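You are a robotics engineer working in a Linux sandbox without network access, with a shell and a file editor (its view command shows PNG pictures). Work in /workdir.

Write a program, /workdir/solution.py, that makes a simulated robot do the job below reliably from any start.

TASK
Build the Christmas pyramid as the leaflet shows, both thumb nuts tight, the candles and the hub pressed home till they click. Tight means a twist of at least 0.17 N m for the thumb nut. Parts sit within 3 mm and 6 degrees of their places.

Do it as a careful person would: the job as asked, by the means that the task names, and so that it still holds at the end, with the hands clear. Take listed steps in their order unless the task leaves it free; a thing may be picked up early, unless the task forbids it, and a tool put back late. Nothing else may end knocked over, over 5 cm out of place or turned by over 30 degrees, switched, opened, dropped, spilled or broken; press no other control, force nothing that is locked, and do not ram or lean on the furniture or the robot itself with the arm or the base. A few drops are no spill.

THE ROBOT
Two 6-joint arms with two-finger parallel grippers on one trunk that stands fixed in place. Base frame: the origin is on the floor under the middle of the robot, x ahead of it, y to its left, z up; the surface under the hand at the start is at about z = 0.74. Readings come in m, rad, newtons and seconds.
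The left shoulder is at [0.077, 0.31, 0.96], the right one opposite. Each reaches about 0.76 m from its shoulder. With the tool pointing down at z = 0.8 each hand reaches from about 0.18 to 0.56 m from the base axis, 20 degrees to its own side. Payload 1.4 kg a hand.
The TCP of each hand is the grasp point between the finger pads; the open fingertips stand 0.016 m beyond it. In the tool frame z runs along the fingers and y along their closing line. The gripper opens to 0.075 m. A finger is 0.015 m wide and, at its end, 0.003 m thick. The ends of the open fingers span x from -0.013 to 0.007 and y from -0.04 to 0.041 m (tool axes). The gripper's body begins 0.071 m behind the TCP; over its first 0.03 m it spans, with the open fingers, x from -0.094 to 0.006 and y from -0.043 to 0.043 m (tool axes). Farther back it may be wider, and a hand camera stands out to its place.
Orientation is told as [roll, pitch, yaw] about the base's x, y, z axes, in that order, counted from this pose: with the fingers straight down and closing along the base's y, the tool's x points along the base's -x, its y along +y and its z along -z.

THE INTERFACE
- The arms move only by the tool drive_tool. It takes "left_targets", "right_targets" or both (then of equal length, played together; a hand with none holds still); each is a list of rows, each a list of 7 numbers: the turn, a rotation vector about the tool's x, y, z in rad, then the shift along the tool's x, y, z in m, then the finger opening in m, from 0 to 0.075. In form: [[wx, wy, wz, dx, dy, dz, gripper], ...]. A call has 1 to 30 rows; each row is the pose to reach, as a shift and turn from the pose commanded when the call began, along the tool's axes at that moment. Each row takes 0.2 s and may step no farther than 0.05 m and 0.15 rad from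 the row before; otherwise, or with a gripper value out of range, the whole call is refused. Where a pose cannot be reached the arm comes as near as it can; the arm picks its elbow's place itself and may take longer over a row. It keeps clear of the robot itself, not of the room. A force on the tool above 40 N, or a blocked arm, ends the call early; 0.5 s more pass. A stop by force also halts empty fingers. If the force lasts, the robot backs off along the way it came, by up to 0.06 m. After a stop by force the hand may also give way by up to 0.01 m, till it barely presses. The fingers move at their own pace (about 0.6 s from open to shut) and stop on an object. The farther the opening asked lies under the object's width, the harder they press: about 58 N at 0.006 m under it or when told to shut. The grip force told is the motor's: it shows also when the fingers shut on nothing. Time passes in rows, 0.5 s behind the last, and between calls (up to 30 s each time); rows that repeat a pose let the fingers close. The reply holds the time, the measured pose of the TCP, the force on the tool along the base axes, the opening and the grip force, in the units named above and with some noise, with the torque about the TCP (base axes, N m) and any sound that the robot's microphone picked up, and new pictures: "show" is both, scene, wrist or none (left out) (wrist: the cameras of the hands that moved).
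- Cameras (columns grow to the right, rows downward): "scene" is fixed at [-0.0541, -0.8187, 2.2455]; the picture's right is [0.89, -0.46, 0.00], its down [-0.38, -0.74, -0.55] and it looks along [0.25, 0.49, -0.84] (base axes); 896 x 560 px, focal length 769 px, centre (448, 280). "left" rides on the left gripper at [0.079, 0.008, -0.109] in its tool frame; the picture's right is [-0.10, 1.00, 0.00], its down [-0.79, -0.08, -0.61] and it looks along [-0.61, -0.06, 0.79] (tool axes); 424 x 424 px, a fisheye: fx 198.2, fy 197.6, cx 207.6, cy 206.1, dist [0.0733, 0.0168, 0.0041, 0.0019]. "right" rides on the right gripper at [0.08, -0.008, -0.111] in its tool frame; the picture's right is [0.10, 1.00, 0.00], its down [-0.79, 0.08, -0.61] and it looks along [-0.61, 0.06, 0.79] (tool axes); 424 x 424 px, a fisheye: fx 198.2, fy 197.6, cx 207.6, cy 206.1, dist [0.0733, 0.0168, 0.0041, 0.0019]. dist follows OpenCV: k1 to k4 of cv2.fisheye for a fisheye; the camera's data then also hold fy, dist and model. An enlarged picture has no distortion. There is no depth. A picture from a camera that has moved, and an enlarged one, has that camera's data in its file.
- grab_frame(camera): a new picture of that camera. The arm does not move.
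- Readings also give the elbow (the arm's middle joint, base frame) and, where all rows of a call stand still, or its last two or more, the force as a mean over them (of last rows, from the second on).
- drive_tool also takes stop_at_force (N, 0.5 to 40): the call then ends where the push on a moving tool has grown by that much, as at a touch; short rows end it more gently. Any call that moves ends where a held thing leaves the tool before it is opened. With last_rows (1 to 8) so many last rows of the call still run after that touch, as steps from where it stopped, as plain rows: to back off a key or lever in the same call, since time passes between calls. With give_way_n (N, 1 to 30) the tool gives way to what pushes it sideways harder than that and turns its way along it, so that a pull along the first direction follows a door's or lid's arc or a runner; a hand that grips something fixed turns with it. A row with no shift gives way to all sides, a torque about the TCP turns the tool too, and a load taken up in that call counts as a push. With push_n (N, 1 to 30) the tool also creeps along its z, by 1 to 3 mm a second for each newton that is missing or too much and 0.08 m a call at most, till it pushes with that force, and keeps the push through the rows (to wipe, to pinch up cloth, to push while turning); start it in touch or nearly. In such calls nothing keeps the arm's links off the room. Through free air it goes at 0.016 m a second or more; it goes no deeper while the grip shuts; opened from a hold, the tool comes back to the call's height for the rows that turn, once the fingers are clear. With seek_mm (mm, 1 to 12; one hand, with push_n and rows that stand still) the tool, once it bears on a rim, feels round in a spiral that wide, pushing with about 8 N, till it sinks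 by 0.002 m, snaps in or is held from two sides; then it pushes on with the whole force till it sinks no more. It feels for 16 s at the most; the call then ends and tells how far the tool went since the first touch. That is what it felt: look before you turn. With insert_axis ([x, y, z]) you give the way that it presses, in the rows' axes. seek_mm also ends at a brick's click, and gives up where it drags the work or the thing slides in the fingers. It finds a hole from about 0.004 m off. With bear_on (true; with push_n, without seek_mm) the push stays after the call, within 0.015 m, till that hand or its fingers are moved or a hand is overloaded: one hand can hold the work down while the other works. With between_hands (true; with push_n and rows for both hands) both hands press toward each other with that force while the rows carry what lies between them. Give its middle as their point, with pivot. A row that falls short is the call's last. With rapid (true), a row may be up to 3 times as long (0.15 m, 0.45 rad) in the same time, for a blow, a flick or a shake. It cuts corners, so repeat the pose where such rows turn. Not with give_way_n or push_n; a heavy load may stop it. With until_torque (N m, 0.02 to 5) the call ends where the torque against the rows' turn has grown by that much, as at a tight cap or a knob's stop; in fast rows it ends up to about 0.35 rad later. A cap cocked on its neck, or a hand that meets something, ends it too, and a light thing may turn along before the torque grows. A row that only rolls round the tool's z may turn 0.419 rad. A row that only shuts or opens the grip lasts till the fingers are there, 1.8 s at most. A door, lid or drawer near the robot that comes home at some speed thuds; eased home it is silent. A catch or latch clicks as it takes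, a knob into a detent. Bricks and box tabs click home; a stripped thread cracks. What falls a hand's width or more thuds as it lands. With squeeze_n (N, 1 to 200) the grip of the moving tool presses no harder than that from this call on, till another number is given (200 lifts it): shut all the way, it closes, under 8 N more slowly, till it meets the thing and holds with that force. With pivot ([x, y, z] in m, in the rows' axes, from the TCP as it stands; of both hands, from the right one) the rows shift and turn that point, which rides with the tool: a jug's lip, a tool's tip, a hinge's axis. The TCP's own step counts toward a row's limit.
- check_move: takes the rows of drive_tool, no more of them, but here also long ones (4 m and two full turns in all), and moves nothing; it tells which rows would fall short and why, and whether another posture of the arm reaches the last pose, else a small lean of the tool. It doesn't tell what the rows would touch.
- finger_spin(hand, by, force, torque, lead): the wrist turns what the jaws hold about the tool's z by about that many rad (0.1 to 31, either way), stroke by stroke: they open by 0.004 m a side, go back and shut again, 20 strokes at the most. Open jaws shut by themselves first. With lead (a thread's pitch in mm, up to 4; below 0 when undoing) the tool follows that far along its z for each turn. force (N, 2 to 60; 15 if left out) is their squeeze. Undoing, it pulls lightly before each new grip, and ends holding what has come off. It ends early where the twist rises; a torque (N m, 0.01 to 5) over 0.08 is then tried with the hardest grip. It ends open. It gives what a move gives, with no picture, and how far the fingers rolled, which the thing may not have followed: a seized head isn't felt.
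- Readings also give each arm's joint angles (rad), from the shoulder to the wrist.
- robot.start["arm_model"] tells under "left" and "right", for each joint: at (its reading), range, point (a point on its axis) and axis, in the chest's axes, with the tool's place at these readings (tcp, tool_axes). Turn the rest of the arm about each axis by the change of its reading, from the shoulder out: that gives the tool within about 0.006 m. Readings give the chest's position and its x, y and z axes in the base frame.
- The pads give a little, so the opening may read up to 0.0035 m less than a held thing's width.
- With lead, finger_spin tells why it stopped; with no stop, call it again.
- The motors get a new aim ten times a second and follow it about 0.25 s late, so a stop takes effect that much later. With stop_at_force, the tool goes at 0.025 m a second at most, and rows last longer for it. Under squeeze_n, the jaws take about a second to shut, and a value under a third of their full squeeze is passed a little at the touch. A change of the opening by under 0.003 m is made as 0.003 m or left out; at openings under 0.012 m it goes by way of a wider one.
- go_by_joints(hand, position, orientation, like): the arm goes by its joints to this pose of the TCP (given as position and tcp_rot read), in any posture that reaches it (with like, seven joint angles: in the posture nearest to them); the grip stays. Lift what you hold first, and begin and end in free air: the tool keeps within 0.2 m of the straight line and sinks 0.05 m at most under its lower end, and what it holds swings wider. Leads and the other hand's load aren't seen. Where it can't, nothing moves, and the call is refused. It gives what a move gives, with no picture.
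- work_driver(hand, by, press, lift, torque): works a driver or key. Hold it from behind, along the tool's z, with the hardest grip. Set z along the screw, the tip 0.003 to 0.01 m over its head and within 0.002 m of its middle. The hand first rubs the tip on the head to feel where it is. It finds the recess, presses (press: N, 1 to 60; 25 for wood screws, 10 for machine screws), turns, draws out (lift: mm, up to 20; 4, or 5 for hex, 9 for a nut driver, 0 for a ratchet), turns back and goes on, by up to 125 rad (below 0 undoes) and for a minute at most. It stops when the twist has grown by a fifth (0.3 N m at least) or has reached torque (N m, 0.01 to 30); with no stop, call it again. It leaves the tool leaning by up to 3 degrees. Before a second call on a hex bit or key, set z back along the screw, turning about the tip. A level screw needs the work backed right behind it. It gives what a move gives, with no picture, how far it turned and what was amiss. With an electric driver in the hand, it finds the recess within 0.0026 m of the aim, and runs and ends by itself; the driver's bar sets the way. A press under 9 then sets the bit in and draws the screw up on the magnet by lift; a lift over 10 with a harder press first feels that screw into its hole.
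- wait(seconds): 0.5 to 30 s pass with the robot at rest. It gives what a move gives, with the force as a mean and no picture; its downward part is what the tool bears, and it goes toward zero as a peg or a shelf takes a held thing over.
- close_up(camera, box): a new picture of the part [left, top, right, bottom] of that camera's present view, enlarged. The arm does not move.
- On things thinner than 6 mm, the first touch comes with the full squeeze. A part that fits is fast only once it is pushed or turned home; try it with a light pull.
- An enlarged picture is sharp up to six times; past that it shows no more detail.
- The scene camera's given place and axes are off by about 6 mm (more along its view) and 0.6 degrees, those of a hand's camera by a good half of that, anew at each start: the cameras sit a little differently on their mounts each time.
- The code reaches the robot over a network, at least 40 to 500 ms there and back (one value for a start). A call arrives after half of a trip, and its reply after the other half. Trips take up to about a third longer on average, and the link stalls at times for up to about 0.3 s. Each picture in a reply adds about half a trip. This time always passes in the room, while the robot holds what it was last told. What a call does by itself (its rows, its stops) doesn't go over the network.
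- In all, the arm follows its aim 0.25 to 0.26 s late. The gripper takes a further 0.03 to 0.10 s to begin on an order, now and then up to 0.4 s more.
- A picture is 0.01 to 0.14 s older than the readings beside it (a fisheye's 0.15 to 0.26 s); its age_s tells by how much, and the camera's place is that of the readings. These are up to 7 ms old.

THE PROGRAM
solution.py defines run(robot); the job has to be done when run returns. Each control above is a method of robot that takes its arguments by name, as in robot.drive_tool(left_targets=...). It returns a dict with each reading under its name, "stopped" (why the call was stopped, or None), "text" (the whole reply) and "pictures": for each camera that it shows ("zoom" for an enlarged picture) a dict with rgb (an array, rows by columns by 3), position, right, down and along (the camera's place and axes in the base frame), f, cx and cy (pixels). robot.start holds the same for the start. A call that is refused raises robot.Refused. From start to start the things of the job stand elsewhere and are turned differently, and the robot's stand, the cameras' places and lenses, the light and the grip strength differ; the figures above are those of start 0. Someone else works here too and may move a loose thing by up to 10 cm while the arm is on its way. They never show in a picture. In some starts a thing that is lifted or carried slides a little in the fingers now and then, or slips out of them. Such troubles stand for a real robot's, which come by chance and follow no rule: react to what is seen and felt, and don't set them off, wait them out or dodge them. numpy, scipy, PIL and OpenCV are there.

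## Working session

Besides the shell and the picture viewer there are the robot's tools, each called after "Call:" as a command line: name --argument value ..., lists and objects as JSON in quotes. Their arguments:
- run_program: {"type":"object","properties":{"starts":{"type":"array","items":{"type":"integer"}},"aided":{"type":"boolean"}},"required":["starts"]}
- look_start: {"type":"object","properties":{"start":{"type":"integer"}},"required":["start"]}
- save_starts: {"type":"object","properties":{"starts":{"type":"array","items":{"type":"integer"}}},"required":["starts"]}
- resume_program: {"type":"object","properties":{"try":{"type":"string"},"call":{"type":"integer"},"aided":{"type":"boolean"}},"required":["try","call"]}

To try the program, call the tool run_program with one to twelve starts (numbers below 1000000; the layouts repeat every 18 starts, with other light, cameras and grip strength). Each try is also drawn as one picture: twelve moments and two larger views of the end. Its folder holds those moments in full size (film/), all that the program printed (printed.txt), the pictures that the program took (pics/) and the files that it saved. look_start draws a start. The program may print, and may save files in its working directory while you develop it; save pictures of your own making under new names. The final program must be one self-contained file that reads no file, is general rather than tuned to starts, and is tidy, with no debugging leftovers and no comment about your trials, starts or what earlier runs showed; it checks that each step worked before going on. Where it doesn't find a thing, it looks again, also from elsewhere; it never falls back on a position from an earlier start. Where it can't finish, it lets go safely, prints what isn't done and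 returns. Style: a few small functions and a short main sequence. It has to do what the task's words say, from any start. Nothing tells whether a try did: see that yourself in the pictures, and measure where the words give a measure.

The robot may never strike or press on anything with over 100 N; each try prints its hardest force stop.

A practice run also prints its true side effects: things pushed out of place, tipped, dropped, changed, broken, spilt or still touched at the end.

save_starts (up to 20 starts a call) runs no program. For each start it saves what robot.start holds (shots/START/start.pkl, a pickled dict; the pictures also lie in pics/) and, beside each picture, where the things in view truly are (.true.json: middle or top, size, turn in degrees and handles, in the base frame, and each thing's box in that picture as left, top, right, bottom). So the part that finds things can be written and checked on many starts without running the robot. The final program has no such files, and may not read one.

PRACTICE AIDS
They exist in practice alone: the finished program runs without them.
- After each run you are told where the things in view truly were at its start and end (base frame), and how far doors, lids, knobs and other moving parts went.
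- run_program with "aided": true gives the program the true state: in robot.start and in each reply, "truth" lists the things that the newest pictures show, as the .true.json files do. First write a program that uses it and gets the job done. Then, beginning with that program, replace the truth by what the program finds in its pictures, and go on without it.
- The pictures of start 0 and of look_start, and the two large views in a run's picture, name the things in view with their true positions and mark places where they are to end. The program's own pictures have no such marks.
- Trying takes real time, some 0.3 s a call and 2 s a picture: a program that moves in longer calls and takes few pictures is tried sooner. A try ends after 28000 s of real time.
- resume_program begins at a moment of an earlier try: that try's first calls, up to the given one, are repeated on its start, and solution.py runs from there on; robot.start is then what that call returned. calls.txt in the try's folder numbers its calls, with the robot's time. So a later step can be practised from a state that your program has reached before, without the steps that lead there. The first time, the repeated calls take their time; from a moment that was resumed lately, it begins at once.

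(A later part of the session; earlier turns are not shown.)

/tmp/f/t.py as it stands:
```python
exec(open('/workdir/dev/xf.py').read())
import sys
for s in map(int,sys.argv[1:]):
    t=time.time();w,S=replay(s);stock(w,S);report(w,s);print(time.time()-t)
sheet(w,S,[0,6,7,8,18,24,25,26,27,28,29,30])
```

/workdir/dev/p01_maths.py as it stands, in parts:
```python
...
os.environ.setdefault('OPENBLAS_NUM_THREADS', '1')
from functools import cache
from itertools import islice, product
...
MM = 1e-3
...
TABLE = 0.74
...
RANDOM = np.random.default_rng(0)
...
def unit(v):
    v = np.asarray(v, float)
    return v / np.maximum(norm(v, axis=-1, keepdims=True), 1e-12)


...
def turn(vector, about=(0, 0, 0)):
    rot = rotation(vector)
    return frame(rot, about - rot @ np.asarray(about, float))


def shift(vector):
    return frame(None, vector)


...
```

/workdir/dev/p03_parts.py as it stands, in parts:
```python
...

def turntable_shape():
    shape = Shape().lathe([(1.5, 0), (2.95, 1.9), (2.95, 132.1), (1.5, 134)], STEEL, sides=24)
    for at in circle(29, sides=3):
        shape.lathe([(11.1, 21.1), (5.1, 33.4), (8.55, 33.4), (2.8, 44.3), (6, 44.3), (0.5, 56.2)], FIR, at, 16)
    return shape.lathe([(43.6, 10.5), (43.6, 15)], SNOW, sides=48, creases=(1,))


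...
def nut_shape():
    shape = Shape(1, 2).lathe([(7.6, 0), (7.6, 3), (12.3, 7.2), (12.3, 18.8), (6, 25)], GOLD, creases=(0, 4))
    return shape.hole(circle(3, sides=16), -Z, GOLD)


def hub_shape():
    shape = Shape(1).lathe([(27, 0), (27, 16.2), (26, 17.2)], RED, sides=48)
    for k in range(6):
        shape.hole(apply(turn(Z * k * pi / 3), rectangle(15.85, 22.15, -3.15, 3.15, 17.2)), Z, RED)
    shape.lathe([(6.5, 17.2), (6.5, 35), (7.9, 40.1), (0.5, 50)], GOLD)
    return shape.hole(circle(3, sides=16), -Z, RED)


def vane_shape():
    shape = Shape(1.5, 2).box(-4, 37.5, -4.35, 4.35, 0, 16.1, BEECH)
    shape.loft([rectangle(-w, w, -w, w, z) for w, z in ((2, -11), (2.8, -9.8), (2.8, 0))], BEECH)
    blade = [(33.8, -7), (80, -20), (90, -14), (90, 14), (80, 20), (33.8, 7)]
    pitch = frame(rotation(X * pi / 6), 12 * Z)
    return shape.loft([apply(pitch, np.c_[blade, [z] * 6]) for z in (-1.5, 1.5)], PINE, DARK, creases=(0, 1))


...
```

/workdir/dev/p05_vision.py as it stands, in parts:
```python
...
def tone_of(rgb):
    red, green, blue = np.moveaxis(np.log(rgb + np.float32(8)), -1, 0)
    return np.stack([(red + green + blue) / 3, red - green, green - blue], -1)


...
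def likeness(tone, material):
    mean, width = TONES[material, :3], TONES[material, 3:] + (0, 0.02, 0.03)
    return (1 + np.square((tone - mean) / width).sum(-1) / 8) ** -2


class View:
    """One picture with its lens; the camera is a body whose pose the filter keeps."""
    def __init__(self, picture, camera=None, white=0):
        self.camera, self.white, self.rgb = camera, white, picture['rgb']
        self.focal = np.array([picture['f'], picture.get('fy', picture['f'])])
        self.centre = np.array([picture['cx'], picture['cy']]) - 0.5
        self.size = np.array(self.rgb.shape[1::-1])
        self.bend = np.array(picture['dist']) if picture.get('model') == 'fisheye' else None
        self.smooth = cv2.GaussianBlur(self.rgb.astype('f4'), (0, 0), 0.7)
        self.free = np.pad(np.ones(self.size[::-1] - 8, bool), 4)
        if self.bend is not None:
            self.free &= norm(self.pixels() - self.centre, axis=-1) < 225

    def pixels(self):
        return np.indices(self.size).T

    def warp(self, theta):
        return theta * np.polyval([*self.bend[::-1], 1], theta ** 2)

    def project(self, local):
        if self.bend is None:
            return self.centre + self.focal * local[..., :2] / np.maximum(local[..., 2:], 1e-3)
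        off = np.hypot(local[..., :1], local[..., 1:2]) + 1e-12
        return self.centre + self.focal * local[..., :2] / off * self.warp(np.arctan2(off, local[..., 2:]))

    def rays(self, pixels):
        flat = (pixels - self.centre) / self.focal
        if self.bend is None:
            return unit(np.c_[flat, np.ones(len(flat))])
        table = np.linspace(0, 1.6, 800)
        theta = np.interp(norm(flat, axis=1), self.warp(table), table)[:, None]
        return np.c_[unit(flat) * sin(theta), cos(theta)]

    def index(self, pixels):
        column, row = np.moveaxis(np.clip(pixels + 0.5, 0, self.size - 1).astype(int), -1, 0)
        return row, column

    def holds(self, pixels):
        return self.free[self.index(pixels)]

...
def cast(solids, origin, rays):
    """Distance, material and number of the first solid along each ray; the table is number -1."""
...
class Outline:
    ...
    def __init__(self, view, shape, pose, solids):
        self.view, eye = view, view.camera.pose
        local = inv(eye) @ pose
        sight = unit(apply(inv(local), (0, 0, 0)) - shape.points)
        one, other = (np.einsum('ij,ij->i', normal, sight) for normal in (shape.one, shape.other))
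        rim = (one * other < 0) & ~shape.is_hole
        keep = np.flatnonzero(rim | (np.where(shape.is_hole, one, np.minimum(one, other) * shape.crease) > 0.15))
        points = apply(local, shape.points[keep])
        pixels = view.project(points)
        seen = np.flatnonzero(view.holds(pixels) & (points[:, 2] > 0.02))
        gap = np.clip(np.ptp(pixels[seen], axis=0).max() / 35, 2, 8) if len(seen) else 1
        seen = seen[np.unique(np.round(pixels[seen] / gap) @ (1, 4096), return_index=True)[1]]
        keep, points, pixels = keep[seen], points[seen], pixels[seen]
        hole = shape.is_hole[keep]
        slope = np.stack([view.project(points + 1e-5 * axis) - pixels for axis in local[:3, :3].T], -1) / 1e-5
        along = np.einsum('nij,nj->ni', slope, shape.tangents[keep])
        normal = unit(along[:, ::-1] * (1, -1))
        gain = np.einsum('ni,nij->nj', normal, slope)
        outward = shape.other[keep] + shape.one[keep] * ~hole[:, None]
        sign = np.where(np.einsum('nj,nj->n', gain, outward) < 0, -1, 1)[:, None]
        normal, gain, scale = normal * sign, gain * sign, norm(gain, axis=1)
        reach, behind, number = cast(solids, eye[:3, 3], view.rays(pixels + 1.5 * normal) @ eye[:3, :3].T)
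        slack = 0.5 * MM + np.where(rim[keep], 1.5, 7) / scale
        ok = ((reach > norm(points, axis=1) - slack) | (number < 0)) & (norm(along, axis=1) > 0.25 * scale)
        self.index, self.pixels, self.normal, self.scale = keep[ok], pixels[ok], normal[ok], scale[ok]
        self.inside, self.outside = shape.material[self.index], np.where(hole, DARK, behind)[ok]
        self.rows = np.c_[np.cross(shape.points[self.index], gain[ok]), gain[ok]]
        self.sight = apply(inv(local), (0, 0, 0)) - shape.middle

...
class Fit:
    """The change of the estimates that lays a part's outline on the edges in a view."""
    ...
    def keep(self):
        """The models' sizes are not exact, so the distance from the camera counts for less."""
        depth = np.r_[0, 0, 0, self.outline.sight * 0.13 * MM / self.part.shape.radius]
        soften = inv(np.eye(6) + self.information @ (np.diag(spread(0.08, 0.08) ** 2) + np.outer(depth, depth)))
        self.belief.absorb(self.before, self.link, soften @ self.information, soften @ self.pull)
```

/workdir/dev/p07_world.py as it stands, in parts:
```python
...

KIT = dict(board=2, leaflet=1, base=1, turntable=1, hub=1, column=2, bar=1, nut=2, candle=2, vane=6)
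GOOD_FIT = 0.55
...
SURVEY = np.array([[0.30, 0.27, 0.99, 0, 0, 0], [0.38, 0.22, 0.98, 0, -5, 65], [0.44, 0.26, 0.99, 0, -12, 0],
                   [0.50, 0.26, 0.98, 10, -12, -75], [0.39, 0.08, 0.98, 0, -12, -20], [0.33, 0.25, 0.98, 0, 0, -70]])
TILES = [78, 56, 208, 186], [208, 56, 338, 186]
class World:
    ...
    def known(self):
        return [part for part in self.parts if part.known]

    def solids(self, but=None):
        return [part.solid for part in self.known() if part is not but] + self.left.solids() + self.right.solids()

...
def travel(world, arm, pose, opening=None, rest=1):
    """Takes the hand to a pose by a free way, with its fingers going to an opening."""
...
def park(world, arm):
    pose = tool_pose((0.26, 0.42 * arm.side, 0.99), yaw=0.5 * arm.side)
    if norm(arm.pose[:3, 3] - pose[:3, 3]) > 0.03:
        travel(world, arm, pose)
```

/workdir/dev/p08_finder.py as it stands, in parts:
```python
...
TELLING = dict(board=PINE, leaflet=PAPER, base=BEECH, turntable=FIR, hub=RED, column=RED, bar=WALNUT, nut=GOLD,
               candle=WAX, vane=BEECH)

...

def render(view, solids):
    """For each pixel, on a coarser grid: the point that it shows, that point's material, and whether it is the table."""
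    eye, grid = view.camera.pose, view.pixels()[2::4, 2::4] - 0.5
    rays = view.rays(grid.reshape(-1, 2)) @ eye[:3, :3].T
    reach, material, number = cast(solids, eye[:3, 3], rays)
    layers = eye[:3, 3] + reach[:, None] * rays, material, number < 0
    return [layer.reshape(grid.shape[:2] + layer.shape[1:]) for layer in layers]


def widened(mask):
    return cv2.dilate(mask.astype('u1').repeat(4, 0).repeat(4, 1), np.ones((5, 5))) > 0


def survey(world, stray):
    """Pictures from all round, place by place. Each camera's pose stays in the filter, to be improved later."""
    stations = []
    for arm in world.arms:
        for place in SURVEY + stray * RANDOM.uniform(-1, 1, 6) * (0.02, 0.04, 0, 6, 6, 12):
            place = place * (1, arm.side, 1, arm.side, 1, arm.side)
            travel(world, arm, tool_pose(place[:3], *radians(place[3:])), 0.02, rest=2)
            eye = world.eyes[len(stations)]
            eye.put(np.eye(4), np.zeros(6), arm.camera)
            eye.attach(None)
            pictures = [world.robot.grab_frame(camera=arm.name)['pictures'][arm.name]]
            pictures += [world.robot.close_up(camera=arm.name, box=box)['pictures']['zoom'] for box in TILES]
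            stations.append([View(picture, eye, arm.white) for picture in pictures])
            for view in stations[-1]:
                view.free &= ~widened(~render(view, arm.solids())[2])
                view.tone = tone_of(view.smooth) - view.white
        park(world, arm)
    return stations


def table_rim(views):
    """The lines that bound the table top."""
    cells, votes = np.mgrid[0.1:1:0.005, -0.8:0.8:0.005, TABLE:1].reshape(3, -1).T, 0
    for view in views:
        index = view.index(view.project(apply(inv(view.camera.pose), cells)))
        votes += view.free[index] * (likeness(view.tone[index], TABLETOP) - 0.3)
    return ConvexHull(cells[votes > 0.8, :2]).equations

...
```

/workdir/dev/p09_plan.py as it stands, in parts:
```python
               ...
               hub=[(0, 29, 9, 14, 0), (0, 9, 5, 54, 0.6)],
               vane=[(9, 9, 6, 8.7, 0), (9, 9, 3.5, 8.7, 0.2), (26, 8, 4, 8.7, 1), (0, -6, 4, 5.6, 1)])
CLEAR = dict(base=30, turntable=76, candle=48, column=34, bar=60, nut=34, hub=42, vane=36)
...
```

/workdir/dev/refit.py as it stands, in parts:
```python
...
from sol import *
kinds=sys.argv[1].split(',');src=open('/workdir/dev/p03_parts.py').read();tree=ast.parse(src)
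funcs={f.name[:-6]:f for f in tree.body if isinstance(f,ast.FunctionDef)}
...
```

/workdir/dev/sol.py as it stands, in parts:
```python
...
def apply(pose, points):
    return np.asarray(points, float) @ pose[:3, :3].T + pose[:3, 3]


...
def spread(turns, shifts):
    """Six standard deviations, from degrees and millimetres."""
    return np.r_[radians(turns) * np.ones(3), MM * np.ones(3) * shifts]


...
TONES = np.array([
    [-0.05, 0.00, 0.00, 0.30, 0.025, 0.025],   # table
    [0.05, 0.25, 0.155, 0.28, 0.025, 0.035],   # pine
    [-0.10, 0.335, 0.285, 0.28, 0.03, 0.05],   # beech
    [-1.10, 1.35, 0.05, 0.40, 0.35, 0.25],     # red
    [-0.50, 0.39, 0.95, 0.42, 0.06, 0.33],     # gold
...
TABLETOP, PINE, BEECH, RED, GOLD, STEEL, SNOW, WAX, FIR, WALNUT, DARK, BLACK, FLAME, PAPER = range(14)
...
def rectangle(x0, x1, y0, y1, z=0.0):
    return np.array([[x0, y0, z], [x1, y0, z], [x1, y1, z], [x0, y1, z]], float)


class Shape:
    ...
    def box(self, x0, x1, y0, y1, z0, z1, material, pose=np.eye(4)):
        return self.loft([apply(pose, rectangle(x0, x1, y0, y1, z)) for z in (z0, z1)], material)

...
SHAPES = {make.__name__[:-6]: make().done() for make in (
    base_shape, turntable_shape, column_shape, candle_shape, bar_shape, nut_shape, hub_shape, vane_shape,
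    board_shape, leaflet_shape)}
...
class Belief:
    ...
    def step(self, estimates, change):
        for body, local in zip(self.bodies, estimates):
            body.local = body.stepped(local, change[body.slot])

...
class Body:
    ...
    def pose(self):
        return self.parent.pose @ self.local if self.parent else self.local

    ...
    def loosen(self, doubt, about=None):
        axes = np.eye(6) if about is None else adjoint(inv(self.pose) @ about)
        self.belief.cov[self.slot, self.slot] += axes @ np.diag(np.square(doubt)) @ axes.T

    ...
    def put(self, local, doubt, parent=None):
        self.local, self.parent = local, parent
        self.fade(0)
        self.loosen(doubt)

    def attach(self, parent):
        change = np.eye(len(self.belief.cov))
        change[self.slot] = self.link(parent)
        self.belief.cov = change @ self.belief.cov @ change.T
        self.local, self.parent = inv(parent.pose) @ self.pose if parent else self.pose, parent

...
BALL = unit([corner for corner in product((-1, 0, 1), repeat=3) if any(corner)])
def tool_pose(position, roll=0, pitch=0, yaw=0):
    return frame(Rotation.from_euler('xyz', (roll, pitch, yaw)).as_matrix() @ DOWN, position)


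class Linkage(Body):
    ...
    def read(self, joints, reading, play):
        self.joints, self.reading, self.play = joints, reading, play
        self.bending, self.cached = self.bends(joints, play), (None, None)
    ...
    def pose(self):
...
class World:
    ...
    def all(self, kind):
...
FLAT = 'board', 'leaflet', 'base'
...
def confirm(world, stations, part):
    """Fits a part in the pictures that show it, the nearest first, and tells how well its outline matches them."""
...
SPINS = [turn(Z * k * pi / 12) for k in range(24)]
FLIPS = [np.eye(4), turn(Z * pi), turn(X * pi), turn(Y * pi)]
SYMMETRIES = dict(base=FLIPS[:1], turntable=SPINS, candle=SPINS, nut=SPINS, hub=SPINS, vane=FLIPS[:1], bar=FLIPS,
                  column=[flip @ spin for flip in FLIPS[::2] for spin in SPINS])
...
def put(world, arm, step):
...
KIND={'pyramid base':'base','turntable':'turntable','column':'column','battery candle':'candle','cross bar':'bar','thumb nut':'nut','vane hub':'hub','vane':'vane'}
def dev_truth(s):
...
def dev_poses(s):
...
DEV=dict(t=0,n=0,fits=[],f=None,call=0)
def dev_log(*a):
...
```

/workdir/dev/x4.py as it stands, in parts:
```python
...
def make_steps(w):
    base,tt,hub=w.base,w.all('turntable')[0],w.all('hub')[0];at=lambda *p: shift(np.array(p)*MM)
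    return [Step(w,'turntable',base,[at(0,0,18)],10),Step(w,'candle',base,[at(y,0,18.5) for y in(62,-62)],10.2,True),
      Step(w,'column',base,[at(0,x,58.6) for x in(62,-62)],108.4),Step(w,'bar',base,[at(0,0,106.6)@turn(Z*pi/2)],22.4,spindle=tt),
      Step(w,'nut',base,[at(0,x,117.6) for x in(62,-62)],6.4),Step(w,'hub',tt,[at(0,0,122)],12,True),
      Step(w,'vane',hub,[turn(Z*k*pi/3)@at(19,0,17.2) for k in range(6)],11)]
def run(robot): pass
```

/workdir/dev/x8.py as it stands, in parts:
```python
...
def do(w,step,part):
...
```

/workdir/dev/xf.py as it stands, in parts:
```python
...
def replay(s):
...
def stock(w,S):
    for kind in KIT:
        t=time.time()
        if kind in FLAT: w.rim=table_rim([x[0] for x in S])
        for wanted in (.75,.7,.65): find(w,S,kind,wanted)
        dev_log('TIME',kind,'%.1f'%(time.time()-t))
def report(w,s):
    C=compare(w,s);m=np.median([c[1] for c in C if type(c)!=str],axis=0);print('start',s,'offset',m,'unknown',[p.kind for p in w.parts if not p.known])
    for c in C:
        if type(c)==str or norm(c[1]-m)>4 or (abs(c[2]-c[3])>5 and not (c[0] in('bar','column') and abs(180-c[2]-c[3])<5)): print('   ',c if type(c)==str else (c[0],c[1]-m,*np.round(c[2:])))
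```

View /tmp/m.png

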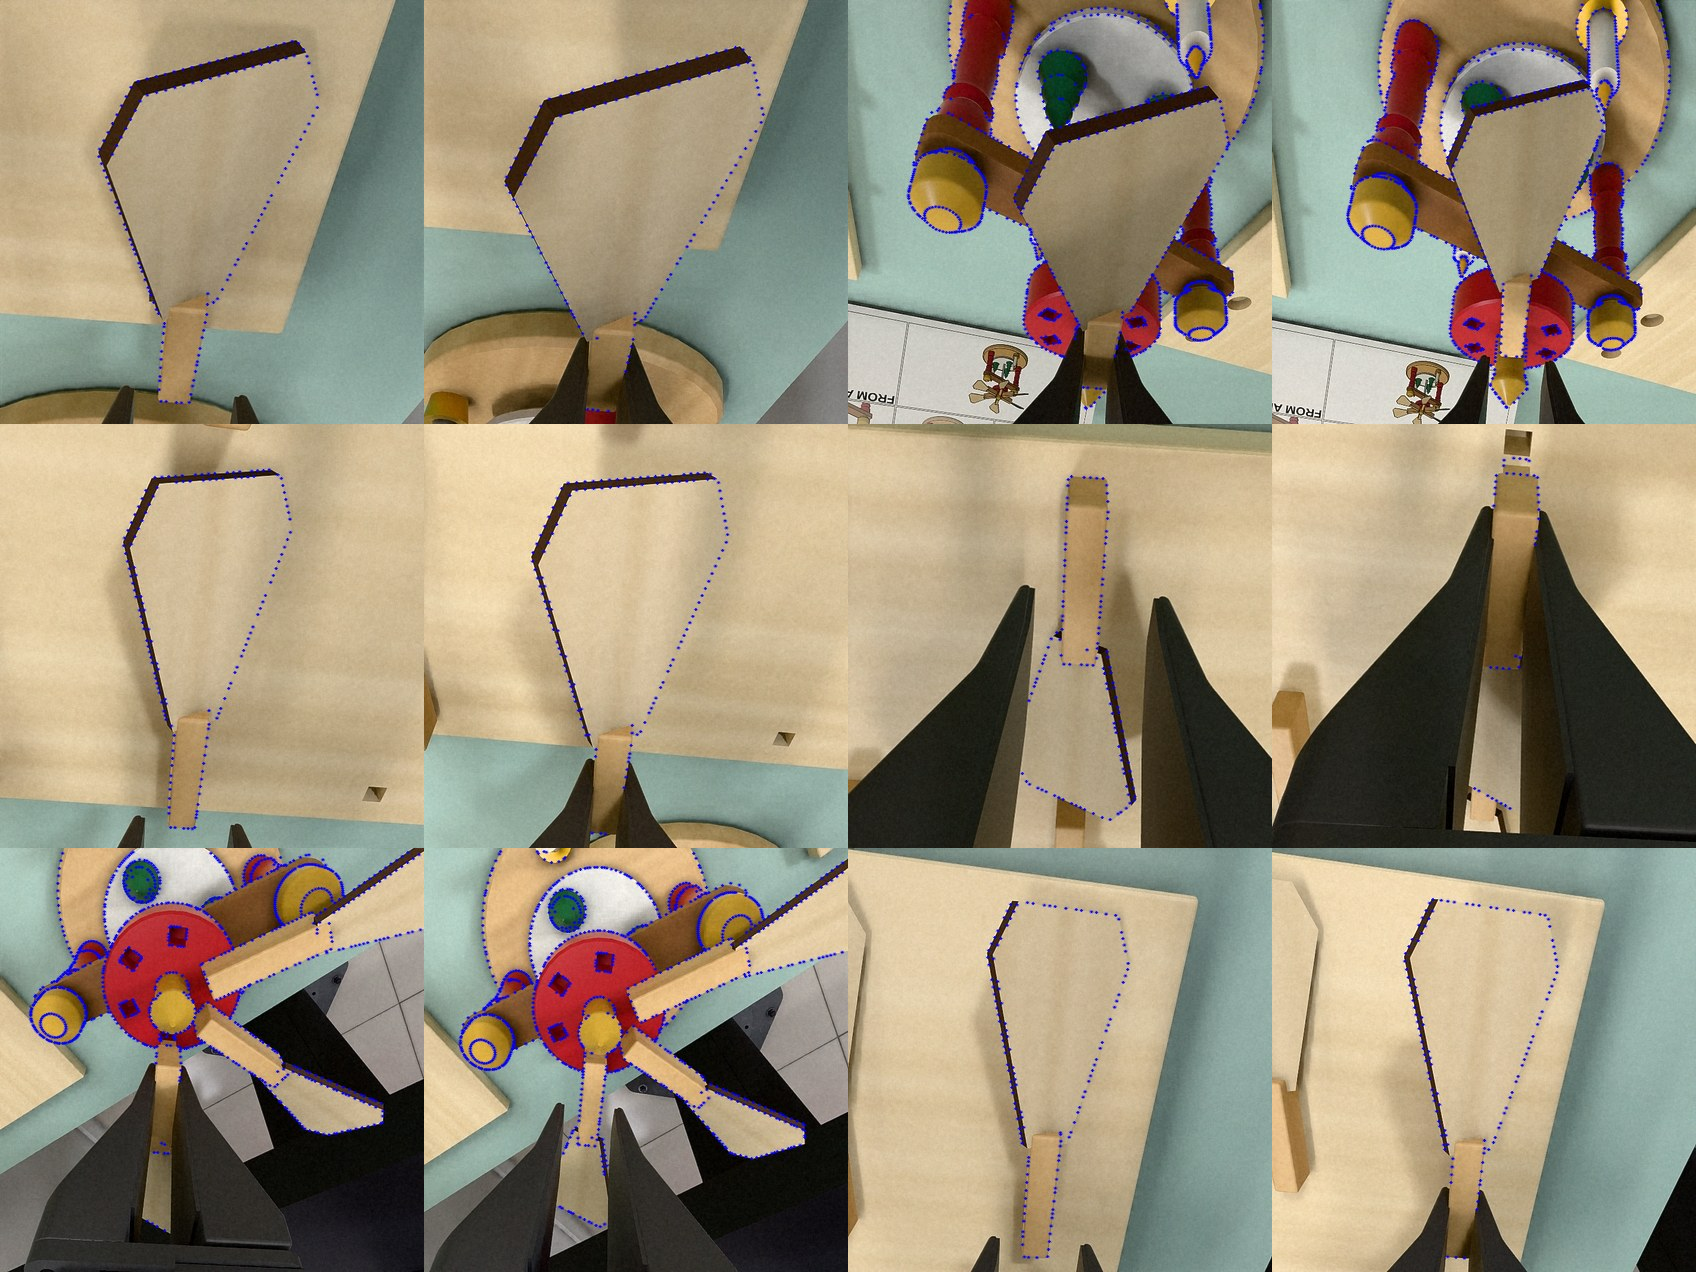

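```bash
cd /workdir/dev; export PYTHONPATH=$PYTHONPATH:/workdir/dev; python3 - <<'E'
def sub(p,*pairs):
    s=open(p).read()
    for a,b in pairs:
        assert a in s,a
        s=s.replace(a,b)
    open(p,'w').write(s)
open('/workdir/dev/ed.py','w').write('''def sub(p,*pairs):
    p='/workdir/dev/'+p;s=open(p).read()
    for a,b in pairs:
        assert a in s,a
        s=s.replace(a,b)
    open(p,'w').write(s)
def between(p,a,b,new):
    p='/workdir/dev/'+p;s=open(p).read();i=s.index(a);j=s.index(b,i) if b else len(s)
    open(p,'w').write(s[:i]+new+s[j:])
''')
sub('p03_parts.py',
("[(7.6, 0), (7.6, 3), (12.3, 7.2), (12.3, 18.8), (6, 25)]","[(8, 0), (8.2, 3.2), (12.3, 7.2), (12.3, 18.8), (6, 25)]"),
("[(27, 0), (27, 16.2), (26, 17.2)]","[(27, 0), (27, 16.3), (26, 17.4)]"),
("rectangle(15.85, 22.15, -3.15, 3.15, 17.2)","rectangle(15.9, 22.2, -3.15, 3.15, 17.4)"),
("[(6.5, 17.2), (6.5, 35), (7.9, 40.1), (0.5, 50)]","[(6.5, 17.4), (6.7, 35), (7.8, 40.4), (1, 49.5)]"),
("box(-4, 37.5, -4.35, 4.35, 0, 16.1, BEECH)","box(-5, 36.8, -4.4, 4.4, 0, 16, BEECH)"),
("((2, -11), (2.8, -9.8), (2.8, 0))","((2, -11), (2.9, -10), (2.9, 0))"),
("[(33.8, -7), (80, -20), (90, -14), (90, 14), (80, 20), (33.8, 7)]","[(32.9, -7), (78.9, -20), (88.9, -14), (88.9, 14), (78.9, 20), (32.9, 7)]"))
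sub('p09_plan.py',("vane=[(9, 9, 6, 8.7, 0), (9, 9, 3.5, 8.7, 0.2), (26, 8, 4, 8.7, 1), (0, -6, 4, 5.6, 1)]","vane=[(8, 9, 6, 8.8, 0), (8, 9, 3.5, 8.8, 0.2), (25, 8, 4, 8.8, 1), (0, -6, 4, 5.8, 1)]"))
sub('x4.py',("at(19,0,17.2)","at(19,0,17.6)"))
sub('p05_vision.py',
("picture.get('fy', picture['f'])])","picture.get('fy', picture['f'])], 'f4')"),
("np.array([picture['cx'], picture['cy']]) - 0.5","np.array([picture['cx'], picture['cy']], 'f4') - 0.5"),
("np.array(picture['dist']) if","np.array(picture['dist'], 'f4') if"),
("np.polyval([*self.bend[::-1], 1], theta ** 2)","(1 + np.polyval(self.bend[::-1], theta ** 2) * theta ** 2)"),
("""        reach, behind, number = cast(solids, eye[:3, 3], view.rays(pixels + 1.5 * normal) @ eye[:3, :3].T)
""","""        reach, behind, number = cast(solids, eye[:3, 3], view.rays(pixels + 1.5 * normal) @ eye[:3, :3].T)
        depth, paint = shape.cast(apply(inv(local), (0, 0, 0)), view.rays(pixels - 1.5 * normal) @ local[:3, :3])
        inside = np.where(np.isfinite(depth) & ~hole, paint, shape.material[keep])
"""),
("self.inside, self.outside = shape.material[self.index], np.where","self.inside, self.outside = inside[ok], np.where"),
("np.clip(pixels + 0.5, 0, self.size - 1).astype(int)","np.clip(pixels + 0.5, 0, self.size[0] - 1).astype(int)"),
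)
E
python3 build.py x8.py; cd /tmp/f; cat > c5.py <<'E'
exec(open('/workdir/dev/xf.py').read())
import sys
for s in map(int,sys.argv[1:]):
    w,S=replay(s);t=time.time();T=[]
    for k,P in sorted(dev_poses(s),key=lambda e:['base','board','turntable','hub','column','bar','nut','candle','vane'].index(e[0])):
        p=[p for p in w.all(k) if not p.known][0];p.known=True;T.append((p,P))
        p.put(P,spread((.02,.02,3),(15,15,.1)) if k in FLAT else spread(3,(8,8,2)))
    c=[]
    for p,P in T:
        if p.kind not in FLAT: p.put(G@P,spread(3,2))
        c.append('%s %.2f'%(p.kind[:3],confirm(w,S,p)))
        if p.kind=='board': G=T[0][0].pose@inv(T[0][1])
    print(s,*c,'%.1f'%(time.time()-t))
E
python3 c5.py 0 1 2 21 4 5 6 7 8 > a.txt & python3 c5.py 9 28 11 12 13 14 15 16 17 > b.txt; wait; cat a.txt b.txt
```

```text
0 bas 0.80 boa 0.82 boa 0.80 tur 0.82 hub 0.82 col 0.82 col 0.81 nut 0.85 can 0.79 can 0.78 van 0.79 van 0.81 van 0.78 van 0.84 van 0.76 van 0.80 1.0
1 bas 0.79 boa 0.81 boa 0.82 hub 0.81 col 0.82 col 0.81 bar 0.85 nut 0.85 nut 0.84 can 0.81 can 0.80 van 0.74 van 0.76 van 0.77 van 0.76 van 0.74 1.0
2 bas 0.79 boa 0.77 boa 0.80 col 0.80 col 0.79 bar 0.85 nut 0.74 nut 0.82 can 0.78 can 0.76 van 0.76 van 0.76 van 0.73 van 0.76 van 0.71 0.9
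21 bas 0.79 boa 0.84 boa 0.83 tur 0.81 hub 0.82 col 0.82 col 0.81 bar 0.83 nut 0.78 nut 0.80 can 0.80 can 0.79 van 0.80 van 0.79 van 0.76 van 0.71 van 0.76 van 0.72 1.2
4 bas 0.79 boa 0.82 boa 0.84 hub 0.80 col 0.82 col 0.79 nut 0.80 nut 0.80 can 0.80 can 0.78 van 0.80 van 0.76 van 0.75 van 0.73 van 0.76 van 0.76 1.0
5 bas 0.81 boa 0.86 boa 0.81 tur 0.82 col 0.82 col 0.83 bar 0.81 nut 0.84 nut 0.84 can 0.82 can 0.80 van 0.78 van 0.77 van 0.76 van 0.76 van 0.75 van 0.74 1.1
6 bas 0.78 boa 0.81 boa 0.81 tur 0.80 col 0.66 col 0.81 can 0.76 can 0.79 van 0.71 van 0.72 van 0.74 van 0.74 van 0.71 van 0.74 0.9
7 bas 0.81 boa 0.85 boa 0.81 tur 0.80 hub 0.83 col 0.83 col 0.82 bar 0.88 can 0.79 can 0.78 van 0.74 van 0.76 van 0.71 van 0.73 van 0.74 1.0
8 bas 0.79 boa 0.80 boa 0.80 hub 0.82 col 0.79 col 0.79 bar 0.78 nut 0.83 nut 0.85 can 0.77 can 0.72 van 0.78 van 0.75 van 0.73 van 0.76 van 0.73 1.1
9 bas 0.79 boa 0.83 boa 0.79 tur 0.82 hub 0.81 col 0.75 col 0.83 nut 0.80 nut 0.83 can 0.75 can 0.79 van 0.67 van 0.68 van 0.67 van 0.70 van 0.72 1.0
28 bas 0.78 boa 0.82 boa 0.80 tur 0.79 hub 0.82 col 0.82 col 0.81 bar 0.81 nut 0.83 nut 0.82 can 0.79 can 0.77 van 0.78 van 0.74 van 0.77 van 0.73 van 0.76 van 0.75 1.1
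11 bas 0.79 boa 0.79 boa 0.83 hub 0.78 col 0.80 col 0.79 bar 0.85 nut 0.83 can 0.77 can 0.77 van 0.73 van 0.82 van 0.73 van 0.75 van 0.73 van 0.75 1.0
12 bas 0.80 boa 0.75 boa 0.78 hub 0.75 col 0.82 col 0.81 bar 0.85 nut 0.81 nut 0.80 can 0.79 can 0.80 van 0.78 van 0.73 van 0.69 van 0.71 van 0.71 van 0.69 1.1
13 bas 0.80 boa 0.85 boa 0.84 tur 0.78 hub 0.77 col 0.79 col 0.80 bar 0.83 nut 0.83 can 0.77 can 0.66 van 0.75 van 0.77 van 0.78 van 0.78 1.0
14 bas 0.81 boa 0.82 boa 0.84 col 0.82 col 0.81 bar 0.80 nut 0.84 can 0.76 can 0.76 van 0.76 van 0.78 van 0.74 van 0.71 van 0.74 van 0.73 0.9
15 bas 0.77 boa 0.83 boa 0.81 tur 0.82 hub 0.83 col 0.82 col 0.83 bar 0.83 nut 0.78 can 0.76 can 0.83 van 0.82 van 0.78 van 0.75 van 0.75 van 0.75 van 0.77 1.2
16 bas 0.80 boa 0.78 boa 0.78 tur 0.78 hub 0.79 col 0.72 col 0.80 bar 0.86 nut 0.81 can 0.71 can 0.64 van 0.79 van 0.81 van 0.75 van 0.75 van 0.74 van 0.75 1.0
17 bas 0.81 boa 0.81 boa 0.77 col 0.82 col 0.82 bar 0.83 nut 0.83 can 0.75 can 0.81 van 0.80 van 0.79 van 0.77 van 0.77 van 0.76 van 0.75 1.0
```

```bash
cd /workdir/dev; export PYTHONPATH=$PYTHONPATH:/workdir/dev; python3 - <<'E'
from ed import *
sub('p07_world.py',("KIT = dict(board=2, leaflet=1, base=1, turntable=1, hub=1, column=2, bar=1, nut=2, candle=2, vane=6)","KIT = dict(base=1, board=2, leaflet=1, turntable=1, hub=1, column=2, bar=1, nut=2, vane=6, candle=2)"))
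between('p08_finder.py','def render(',None,'''def render(view, solids):
    """For every fourth pixel each way: the point that it shows, that point's material, and whether it is the table."""
    eye, grid = view.camera.pose, view.pixels()[2::4, 2::4] - 0.5
    rays = view.rays(grid.reshape(-1, 2)) @ eye[:3, :3].T
    reach, material, number = cast(solids, eye[:3, 3], rays)
    layers = eye[:3, 3] + reach[:, None] * rays, material, number < 0
    return [layer.reshape(grid.shape[:2] + layer.shape[1:]) for layer in layers]


def widened(mask, scale):
    return cv2.dilate(mask.astype('u1').repeat(scale, 0).repeat(scale, 1), np.ones((scale + 1, scale + 1))) > 0


def survey(world, stray):
    """Pictures from all round, place by place. Each camera's pose stays in the filter, to be improved later."""
    stations = []
    for arm in world.arms:
        for place in SURVEY + stray * RANDOM.uniform(-1, 1, 6) * (0.02, 0.04, 0, 6, 6, 12):
            place = place * (1, arm.side, 1, arm.side, 1, arm.side)
            travel(world, arm, tool_pose(place[:3], *radians(place[3:])), 0.02, rest=2)
            eye = world.eyes[len(stations)]
            eye.put(np.eye(4), np.zeros(6), arm.camera)
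            eye.attach(None)
            pictures = [world.robot.grab_frame(camera=arm.name)['pictures'][arm.name]]
            pictures += [world.robot.close_up(camera=arm.name, box=box)['pictures']['zoom'] for box in TILES]
            stations.append([View(picture, eye, arm.white) for picture in pictures])
            for view in stations[-1]:
                view.free &= ~widened(~render(view, arm.solids())[2], 4)
        park(world, arm)
    return stations


def table_rim(views):
    """The lines that bound the table top."""
    cells, votes = np.mgrid[0.1:1:0.005, -0.8:0.8:0.005, TABLE:1].reshape(3, -1).T, 0
    for view in views:
        row, column = view.index(view.project(apply(inv(view.camera.pose), cells)))
        votes += view.free[row, column] * (view.likenesses[TABLETOP, row // 2, column // 2].astype('f4') - 0.3)
    return ConvexHull(cells[votes > 0.8, :2]).equations


class Clue:
    """How much better each of some materials would explain each pixel of a view than the known things do."""

    def __init__(self, world, view, kind, materials):
        self.view, self.eye, like = view, view.camera.pose, view.likenesses.astype('f4')
        points, paint, is_table = render(view, [part.solid for part in world.known()])
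        explained = np.max([like[known] * widened(paint == known, 2) for known in np.unique(paint)], axis=0)
        explained = np.maximum(explained, like[PINE] * (kind == 'base'))
        usable = view.free[::2, ::2] & ~widened((is_table & (world.inside(points) < 0)) | (paint == PAPER), 2)
        self.reach = norm(points - self.eye[:3, 3], axis=-1).astype('f4').repeat(2, 0).repeat(2, 1).ravel() + 2 * MM
        self.gains = (usable * np.log((like[materials] + 0.03) / (explained + 0.03))).reshape(len(materials), -1)

    def gain(self, local, layers):
        row, column = self.view.index(self.view.project(local))
        cell = row // 2 * (self.view.size[0] // 2) + column // 2
        return self.gains.ravel()[cell + layers * len(self.reach)] * (norm(local, axis=-1) < self.reach[cell])

    def suspects(self, layer, heights):
        """Points at some heights on rays through pixels that speak for a material."""
        gains = np.maximum(self.gains[layer], 0) ** 2 + 1e-9
        pixels = self.view.pixels()[::2, ::2].reshape(-1, 2)[RANDOM.choice(len(gains), len(heights), p=gains / gains.sum())]
        rays = self.view.rays(pixels + 0.5) @ self.eye[:3, :3].T
        return self.eye[:3, 3] + rays * ((heights - self.eye[2, 3]) / rays[:, 2])[:, None]


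def frames(turns, shifts):
    poses = np.tile(np.eye(4), (len(turns), 1, 1))
    poses[:, :3, :3], poses[:, :3, 3] = Rotation.from_rotvec(turns).as_matrix(), shifts
    return poses


def sharpness(view, points):
    """How well a view shows some points: its pixels to a millimetre there, less for each point that is out of it."""
    local = apply(inv(view.camera.pose), points)
    return view.holds(view.project(local)).mean() ** 2 * view.focal[0] * MM / norm(local.mean(0))


class Search:
    """Looks for things of one kind, by the tones of their faces in all pictures."""

    def __init__(self, world, stations, kind):
        self.world, self.kind, self.shape, self.flat = world, kind, SHAPES[kind], kind in FLAT
        materials, layers = np.unique(self.shape.skin[:, 6].astype(int), return_inverse=True)
        self.skin, self.layer = np.c_[self.shape.skin[:, :6], layers], list(materials).index(TELLING[kind])
        self.telling = self.shape.cloud[layers == self.layer]
        self.stations = [[Clue(world, view, kind, materials) for view in views[:1 if self.flat else 3]]
                         for views in stations]

    def places(self):
        """Points that several pictures show in the thing's most telling material, the surest first."""
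        top = self.telling[:, 2].max() if self.flat else 0.07
        clues = [clue for station in self.stations for clue in station]
        points = np.vstack([clue.suspects(self.layer, TABLE + RANDOM.uniform(0, top, 1000)) for clue in clues])
        points = points[self.world.inside(points) > 0]
        votes = sum(clue.gain(apply(inv(clue.eye), points).astype('f4'), self.layer) for clue in clues)
        points = points[np.argsort(-votes)[:(votes > 0).sum()]]
        while len(points):
            yield points[0]
            points = points[norm(points - points[0], axis=1) > max(0.5 * self.shape.radius, 0.02)]

    def scores(self, poses, clues, count):
        skin = self.skin[RANDOM.permutation(len(self.skin))[:count]]
        points, normals, total = np.c_[skin[:, :3], np.ones(len(skin))].T.astype('f4'), skin[:, 3:6].T.astype('f4'), 0
        for clue in clues:
            seen = (inv(clue.eye) @ poses).astype('f4')[:, :3]
            local = (seen.swapaxes(0, 1).reshape(-1, 4) @ points).reshape(3, len(poses), -1).transpose(1, 2, 0)
            facing = -np.einsum('pij,pi->pj', seen[..., :3], unit(seen[..., 3])).astype('f4') @ normals
            total += (clue.gain(local, skin[:, 6].astype(int)) * np.maximum(facing, 0)).mean(1)
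        return total - 100 * np.maximum(TABLE - (poses[:, 2] @ points).min(1) - 2 * MM, 0)

    def unlike(self, poses, count):
        """The first few poses that differ in attitude."""
        chosen, symmetries = [], np.array(SYMMETRIES.get(self.kind, FLIPS[:2]))[:, :3, :3]
        while len(poses) and len(chosen) < count:
            chosen.append(poses[0])
            poses = poses[np.einsum('pij,sij->ps', poses[:, :3, :3], poses[0, :3, :3] @ symmetries).max(1) < 2.5]
        return np.array(chosen)

    def poses_at(self, place):
        """Some good poses that cover a point: many tries, of which the best are varied ever less."""
        ball = place + 0.6 * self.shape.radius * BALL
        clues = [max(station, key=lambda clue: sharpness(clue.view, ball)) for station in self.stations]
        clues = sorted(clues, key=lambda clue: -sharpness(clue.view, ball))[:6]
        count, pivot = 1000, shift(self.telling.mean(0))
        tilts = (RANDOM.random((count, 1)) < 0.7 * (not self.flat)) * Rotation.random(count, RANDOM).as_rotvec()
        poses = (frames(np.outer(RANDOM.uniform(-pi, pi, count), Z), place)
                 @ frames(tilts, 0) @ frames(0 * tilts, -RANDOM.choice(self.telling, count)))
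        levers = np.array([norm(np.cross(self.shape.cloud - pivot[:3, 3], axis), axis=1).mean() for axis in (X, Y, Z)])
        flips, count = Rotation.create_group('O').as_rotvec(), 300
        for stage, size in enumerate(np.geomspace(0.12 * self.shape.radius + MM, 0.6 * MM, 14)):
            if self.flat:
                poses[:, 2, 3] = TABLE
            scores = self.scores(poses, clues, 60 + 15 * stage)
            best = self.unlike(poses[np.argsort(-scores)], max(14 - stage, 4))
            turns = np.clip(RANDOM.normal(0, size, (count, 3)) / levers, -0.6, 0.6)
            flipped = RANDOM.random(count) < 0.2 * (stage < 9)
            turns[flipped] += RANDOM.choice(flips, flipped.sum())
            changes = frames(turns * (Z if self.flat else 1), RANDOM.normal(0, size, (count, 3)))
            poses = np.vstack([best, RANDOM.choice(best, count) @ pivot @ changes @ inv(pivot)])
        DEV['scores'] = self.scores(best, clues, 400)  #DEV
        return [pose @ spin for pose in best[:2 if self.kind == 'hub' else 4] for spin in SPINS[:4 if self.kind == 'hub' else 1]]


def confirm(world, stations, part):
    """Fits a part in the pictures that show it, the best first, and tells how well its outline matches them."""
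    views, cloud = [view for views in stations for view in views], part.cloud[::20]
    rated = sorted([(sharpness(view, cloud), k) for k, view in enumerate(views)], reverse=True)
    shares, counts = [0], [20]
    for rating, k in rated[:99 if part.kind in FLAT else 8]:
        if rating > 0.08:
            fit = Fit(world, part, views[k])
            if fit.share > GOOD_FIT + 0.05:
                fit.keep()
            shares.append(fit.share)
            counts.append(fit.expected * views[k].focal[0] / 200)
    DEV['shares'] = np.array(shares[1:])  #DEV
    return np.average(shares, weights=counts)


def try_pose(world, stations, part, pose, keep=False):
    """How well the pictures bear out that a part lies near a pose, and the pose that they give."""
    estimates, cov = world.belief.estimates(), world.belief.cov.copy()
    doubt = dict(board=spread((0.03, 0.03, 4), (15, 15, 0.2)), base=spread((0.03, 0.03, 6), (8, 8, 0.1)),
                 leaflet=spread((0.03, 1, 3), (10, 10, 0.2)), hub=spread((4, 4, 7), 2), vane=spread((8, 3, 3), 2))
    part.put(pose, np.zeros(6))
    part.loosen(doubt.get(part.kind, spread(5, 2)), pose @ shift(part.shape.middle * (part.kind not in FLAT)))
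    part.known = True
    result = confirm(world, stations, part), part.pose
    part.known = keep
    if not keep:
        world.belief.step(estimates, np.zeros(len(cov)))
        world.belief.cov = cov
    return result


def find(world, stations, kind):
    """Tries likely places for the missing parts of a kind; a fair match counts only if no good one turns up."""
    missing, fair = [part for part in world.all(kind) if not part.known], []

    def is_new(point):
        return all(norm(part.cloud - point, axis=1).min() > 6 * MM for part in world.all(kind) if part.known)

    def accept(match, pose):
        if missing and is_new(apply(pose, search.telling.mean(0))):
            try_pose(world, stations, missing.pop(0), pose, keep=True)
            dev_log('ACCEPT', kind, '%.2f' % match, apply(pose, search.shape.middle) * 1000)  #DEV

    search = Search(world, stations, kind)
    for place in islice(filter(is_new, search.places()), 2 * len(missing) + 6):
        guesses = [try_pose(world, stations, missing[0], pose) for pose in search.poses_at(place)]
        first = guesses  #DEV
        guesses = [try_pose(world, stations, missing[0], pose) for match, pose in guesses if match > 0.5]
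        dev_log('place', kind, place * 1000, DEV['scores'], *['%.2f/%.0f' % (m, degrees(np.arccos(p[2, 2].clip(-1, 1)))) for m, p in first], '->', *['%.2f/%.0f' % (m, degrees(np.arccos(p[2, 2].clip(-1, 1)))) for m, p in guesses])  #DEV
        best = max(guesses, key=lambda guess: guess[0], default=(0, None))
        if best[0] > 0.72:
            accept(*best)
        elif best[0] > 0.62:
            fair.append(best)
        if not missing:
            return
    for guess in sorted(fair, key=lambda guess: -guess[0]):
        accept(*guess)


def take_stock(world):
    """Looks all round till every thing is found, from other places each time."""
    for attempt in range(3):
        stations = survey(world, world.rim is not None)
        for kind in KIT:
            if kind in FLAT:
                world.rim = table_rim([views[0] for views in stations])
            find(world, stations, kind)
        if all(part.known for part in world.parts):
            return
''')
sub('p08_finder.py',("candle=WAX","candle=FLAME"))
sub('p01_maths.py',("from functools import cache","from functools import cache, cached_property"))
sub('p05_vision.py',("""    def pixels(self):""",'''    @cached_property
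    def likenesses(self):
        """How much each pixel, at half the size, looks like each material."""
        tone = tone_of(cv2.resize(self.smooth, None, fx=0.5, fy=0.5, interpolation=cv2.INTER_AREA)) - self.white
        return np.array([likeness(tone, material) for material in range(len(TONES))], 'f2')

    def pixels(self):'''))
sub('xf.py',("for wanted in (.75,.7,.65): find(w,S,kind,wanted)","find(w,S,kind)"))
between('xf.py','def report',None,'''def report(w,s):
    T=[t for t in dev_truth(s) if t['name'] in KIND];A=[];B=[]
    for t in T:
        c=[p for p in w.known() if p.kind==KIND[t['name']]]
        if c:
            p=min(c,key=lambda p:norm(p.middle-t['centre']))
            if norm(p.middle-t['centre'])<.03 and t['tilt']==0: A.append(t['centre']);B.append(p.middle)
    A,B=np.array(A),np.array(B);a,b=(A-A.mean(0))@(1,1j,0),(B-B.mean(0))@(1,1j,0);G=shift(A.mean(0)*(1,1,0))@turn(Z*np.angle((a*b.conj()).sum()))@shift(-B.mean(0)*(1,1,0));out=[];E=[]
    for t in T:
        c=[p for p in w.known() if p.kind==KIND[t['name']]]
        if not c: out.append('%s MISSING'%t['name']);continue
        p=min(c,key=lambda p:norm(apply(G,p.middle)-t['centre']));d=(apply(G,p.middle)-t['centre'])*1000;P=G@p.pose
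        tilt=degrees(np.arccos(np.clip(P[2,2],-1,1)));yaw=degrees(np.arctan2(P[1,0],P[0,0]))
        if p.kind in('bar','column'): tilt=min(tilt,180-tilt)
        per=dict(vane=360,bar=180,hub=60,turntable=120,base=180).get(p.kind,1);dy=(yaw-t['yaw']-dict(base=90,turntable=30).get(p.kind,0)+per/2)%per-per/2
        E.append(norm(d))
        if norm(d)>4 or abs(tilt-t['tilt'])>4 or abs(dy)>5: out.append('%s %s d %s tilt %.0f/%.0f dyaw %.0f'%(p.kind,np.array(t['centre'][:2])*1000,d.round(0),tilt,t['tilt'],dy))
    print('start',s,'median %.1f'%np.median(E),'unknown',[p.kind for p in w.parts if not p.known],*['\\n    '+o for o in out],flush=True)
''')
E
python3 build.py x8.py; cd /tmp/f; python3 t.py 2; grep -v "see v" dev.log | grep -v "miss\|travel"
```

```text
start 2 median 1.7 unknown [] 
    bar [331. 296.] d [-1.  2. -0.] tilt 6/0 dyaw -0 
    vane [ 349. -272.] d [-0. -1.  6.] tilt 173/0 dyaw -0 
    vane [ 417. -170.] d [-1. -1. -0.] tilt 12/0 dyaw 0 
    vane [ 485. -170.] d [-0. -1. -0.] tilt 9/0 dyaw 0 
    nut [ 591. -209.] d [ 1. -1. -0.] tilt 54/0 dyaw -0 
    hub [ 612. -308.] d [ 2. -2. -3.] tilt 29/29 dyaw 6
14.829652309417725
10 place base [393.84  19.66 740.51] [1.36 1.16 1.34 1.32] 0.78/0 0.65/0 0.52/0 0.76/0 -> 0.78/0 0.78/0 0.52/0 0.78/0
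10 ACCEPT base 0.78 [441.77  53.34 801.99]
10 TIME base 2.1
10 place board [ 480.75 -122.63  749.81] [5.25 3.4  3.77] 0.80/0 0.15/0 0.27/0 -> 0.80/0
10 ACCEPT board 0.80 [ 466.54 -211.55  747.96]
10 place board [424.97 200.13 744.13] [5.46 4.13 4.29] 0.74/0 0.22/0 0.15/0 -> 0.74/0
10 ACCEPT board 0.74 [448.1  271.46 748.3 ]
10 TIME board 1.5
10 place leaflet [658.97  81.58 763.78] [1.41 0.84 0.78 0.46] 0.79/1 0.29/0 0.25/0 0.22/0 -> 0.80/1
10 ACCEPT leaflet 0.80 [777.38  -4.84 871.4 ]
10 TIME leaflet 0.5
10 place turntable [421.83 386.78 775.78] [1.82 0.52 0.68 0.47] 0.81/16 0.36/41 0.40/25 0.44/70 -> 0.81/16
10 ACCEPT turntable 0.81 [454.99 405.16 807.74]
10 TIME turntable 1.3
10 place hub [491.05 206.05 757.68] [ 0.49  0.39  0.22 -0.18] 0.28/88 0.27/88 0.27/89 0.29/90 0.26/92 0.27/91 0.27/90 0.26/93 ->
10 place hub [ 608.65 -273.62  772.97] [3.63 2.82 2.36 2.07] 0.80/29 0.80/29 0.80/29 0.80/29 0.52/58 0.60/64 0.61/63 0.60/64 -> 0.80/29 0.80/29 0.80/29 0.80/29 0.79/29 0.63/64 0.80/29 0.76/29
10 ACCEPT hub 0.80 [ 626.18 -295.14  772.54]
10 TIME hub 1.7
10 place column [488.   205.44 758.46] [ 2.59  1.26  1.66 -0.28] 0.80/180 0.40/115 0.34/69 0.16/137 -> 0.80/180
10 ACCEPT column 0.80 [492.24 211.31 789.3 ]
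10 place column [558.82 210.36 805.54] [3.04 2.26 1.44 0.46] 0.79/0 0.29/72 0.37/53 0.27/42 -> 0.79/0
10 ACCEPT column 0.79 [558.59 213.63 789.2 ]
10 TIME column 1.1
10 place bar [313.59 267.95 760.86] [3.48 3.84 2.78 1.56] 0.80/145 0.84/14 0.81/144 0.32/37 -> 0.83/166 0.86/6 0.83/167
10 ACCEPT bar 0.86 [322.33 301.89 761.29]
10 TIME bar 0.7
10 place nut [ 595.87 -194.97  769.9 ] [4.33 4.25 4.15 3.92] 0.71/108 0.77/66 0.74/135 0.68/99 -> 0.70/90 0.78/59 0.75/134 0.73/81
10 ACCEPT nut 0.78 [ 598.62 -197.56  768.04]
10 place nut [591.31 -25.04 744.76] [3.25 3.27 3.55 3.48] 0.72/49 0.67/87 0.75/1 0.72/85 -> 0.71/48 0.67/86 0.74/1 0.73/86
10 ACCEPT nut 0.74 [588.03 -23.62 751.38]
10 TIME nut 1.0
10 place vane [364.4  -67.68 755.54] [2.61 2.55 1.61 1.68] 0.81/162 0.73/20 0.80/161 0.52/156 -> 0.81/162 0.73/18 0.81/161 0.54/155
10 ACCEPT vane 0.81 [321.   -77.43 750.87]
10 place vane [ 421.65 -132.9   763.14] [0.38 0.3  0.26] 0.77/4 0.70/163 0.44/69 -> 0.76/12 0.64/174
10 ACCEPT vane 0.76 [ 422.48 -163.68  761.82]
10 place vane [ 424.89 -233.98  762.9 ] [0.56 0.42 0.53 0.37] 0.71/172 0.77/2 0.57/134 0.54/51 -> 0.69/174 0.77/2 0.44/132 0.54/42
10 ACCEPT vane 0.77 [ 426.54 -266.06  760.67]
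10 place vane [ 489.76 -135.83  767.63] [0.46 0.52 0.27 0.22] 0.79/8 0.65/167 0.59/21 0.66/120 -> 0.79/9 0.65/174 0.64/14 0.65/120
10 ACCEPT vane 0.79 [ 491.28 -161.55  761.98]
10 place vane [ 494.09 -254.41  764.17] [0.44 0.46 0.49 0.49] 0.46/11 0.69/173 0.75/2 0.54/117 -> 0.67/174 0.76/0 0.52/117
10 ACCEPT vane 0.76 [ 495.31 -263.89  761.39]
10 place vane [ 354.3  -255.72  761.03] [0.4  0.38 0.33 0.32] 0.57/32 0.75/172 0.49/161 0.77/173 -> 0.54/32 0.77/173 0.77/174
10 ACCEPT vane 0.77 [ 358.64 -267.63  768.08]
10 TIME vane 2.6
10 place candle [418.71 227.41 799.75] [0.44 0.35 0.12 0.07] 0.74/0 0.20/156 0.38/38 0.31/48 -> 0.74/0
10 ACCEPT candle 0.74 [419.52 228.88 775.93]
10 place candle [415.55 308.2  803.73] [0.45 0.24 0.17 0.14] 0.79/1 0.37/42 0.21/133 0.20/106 -> 0.79/1
10 ACCEPT candle 0.79 [415.65 308.8  775.2 ]
10 TIME candle 1.1
```

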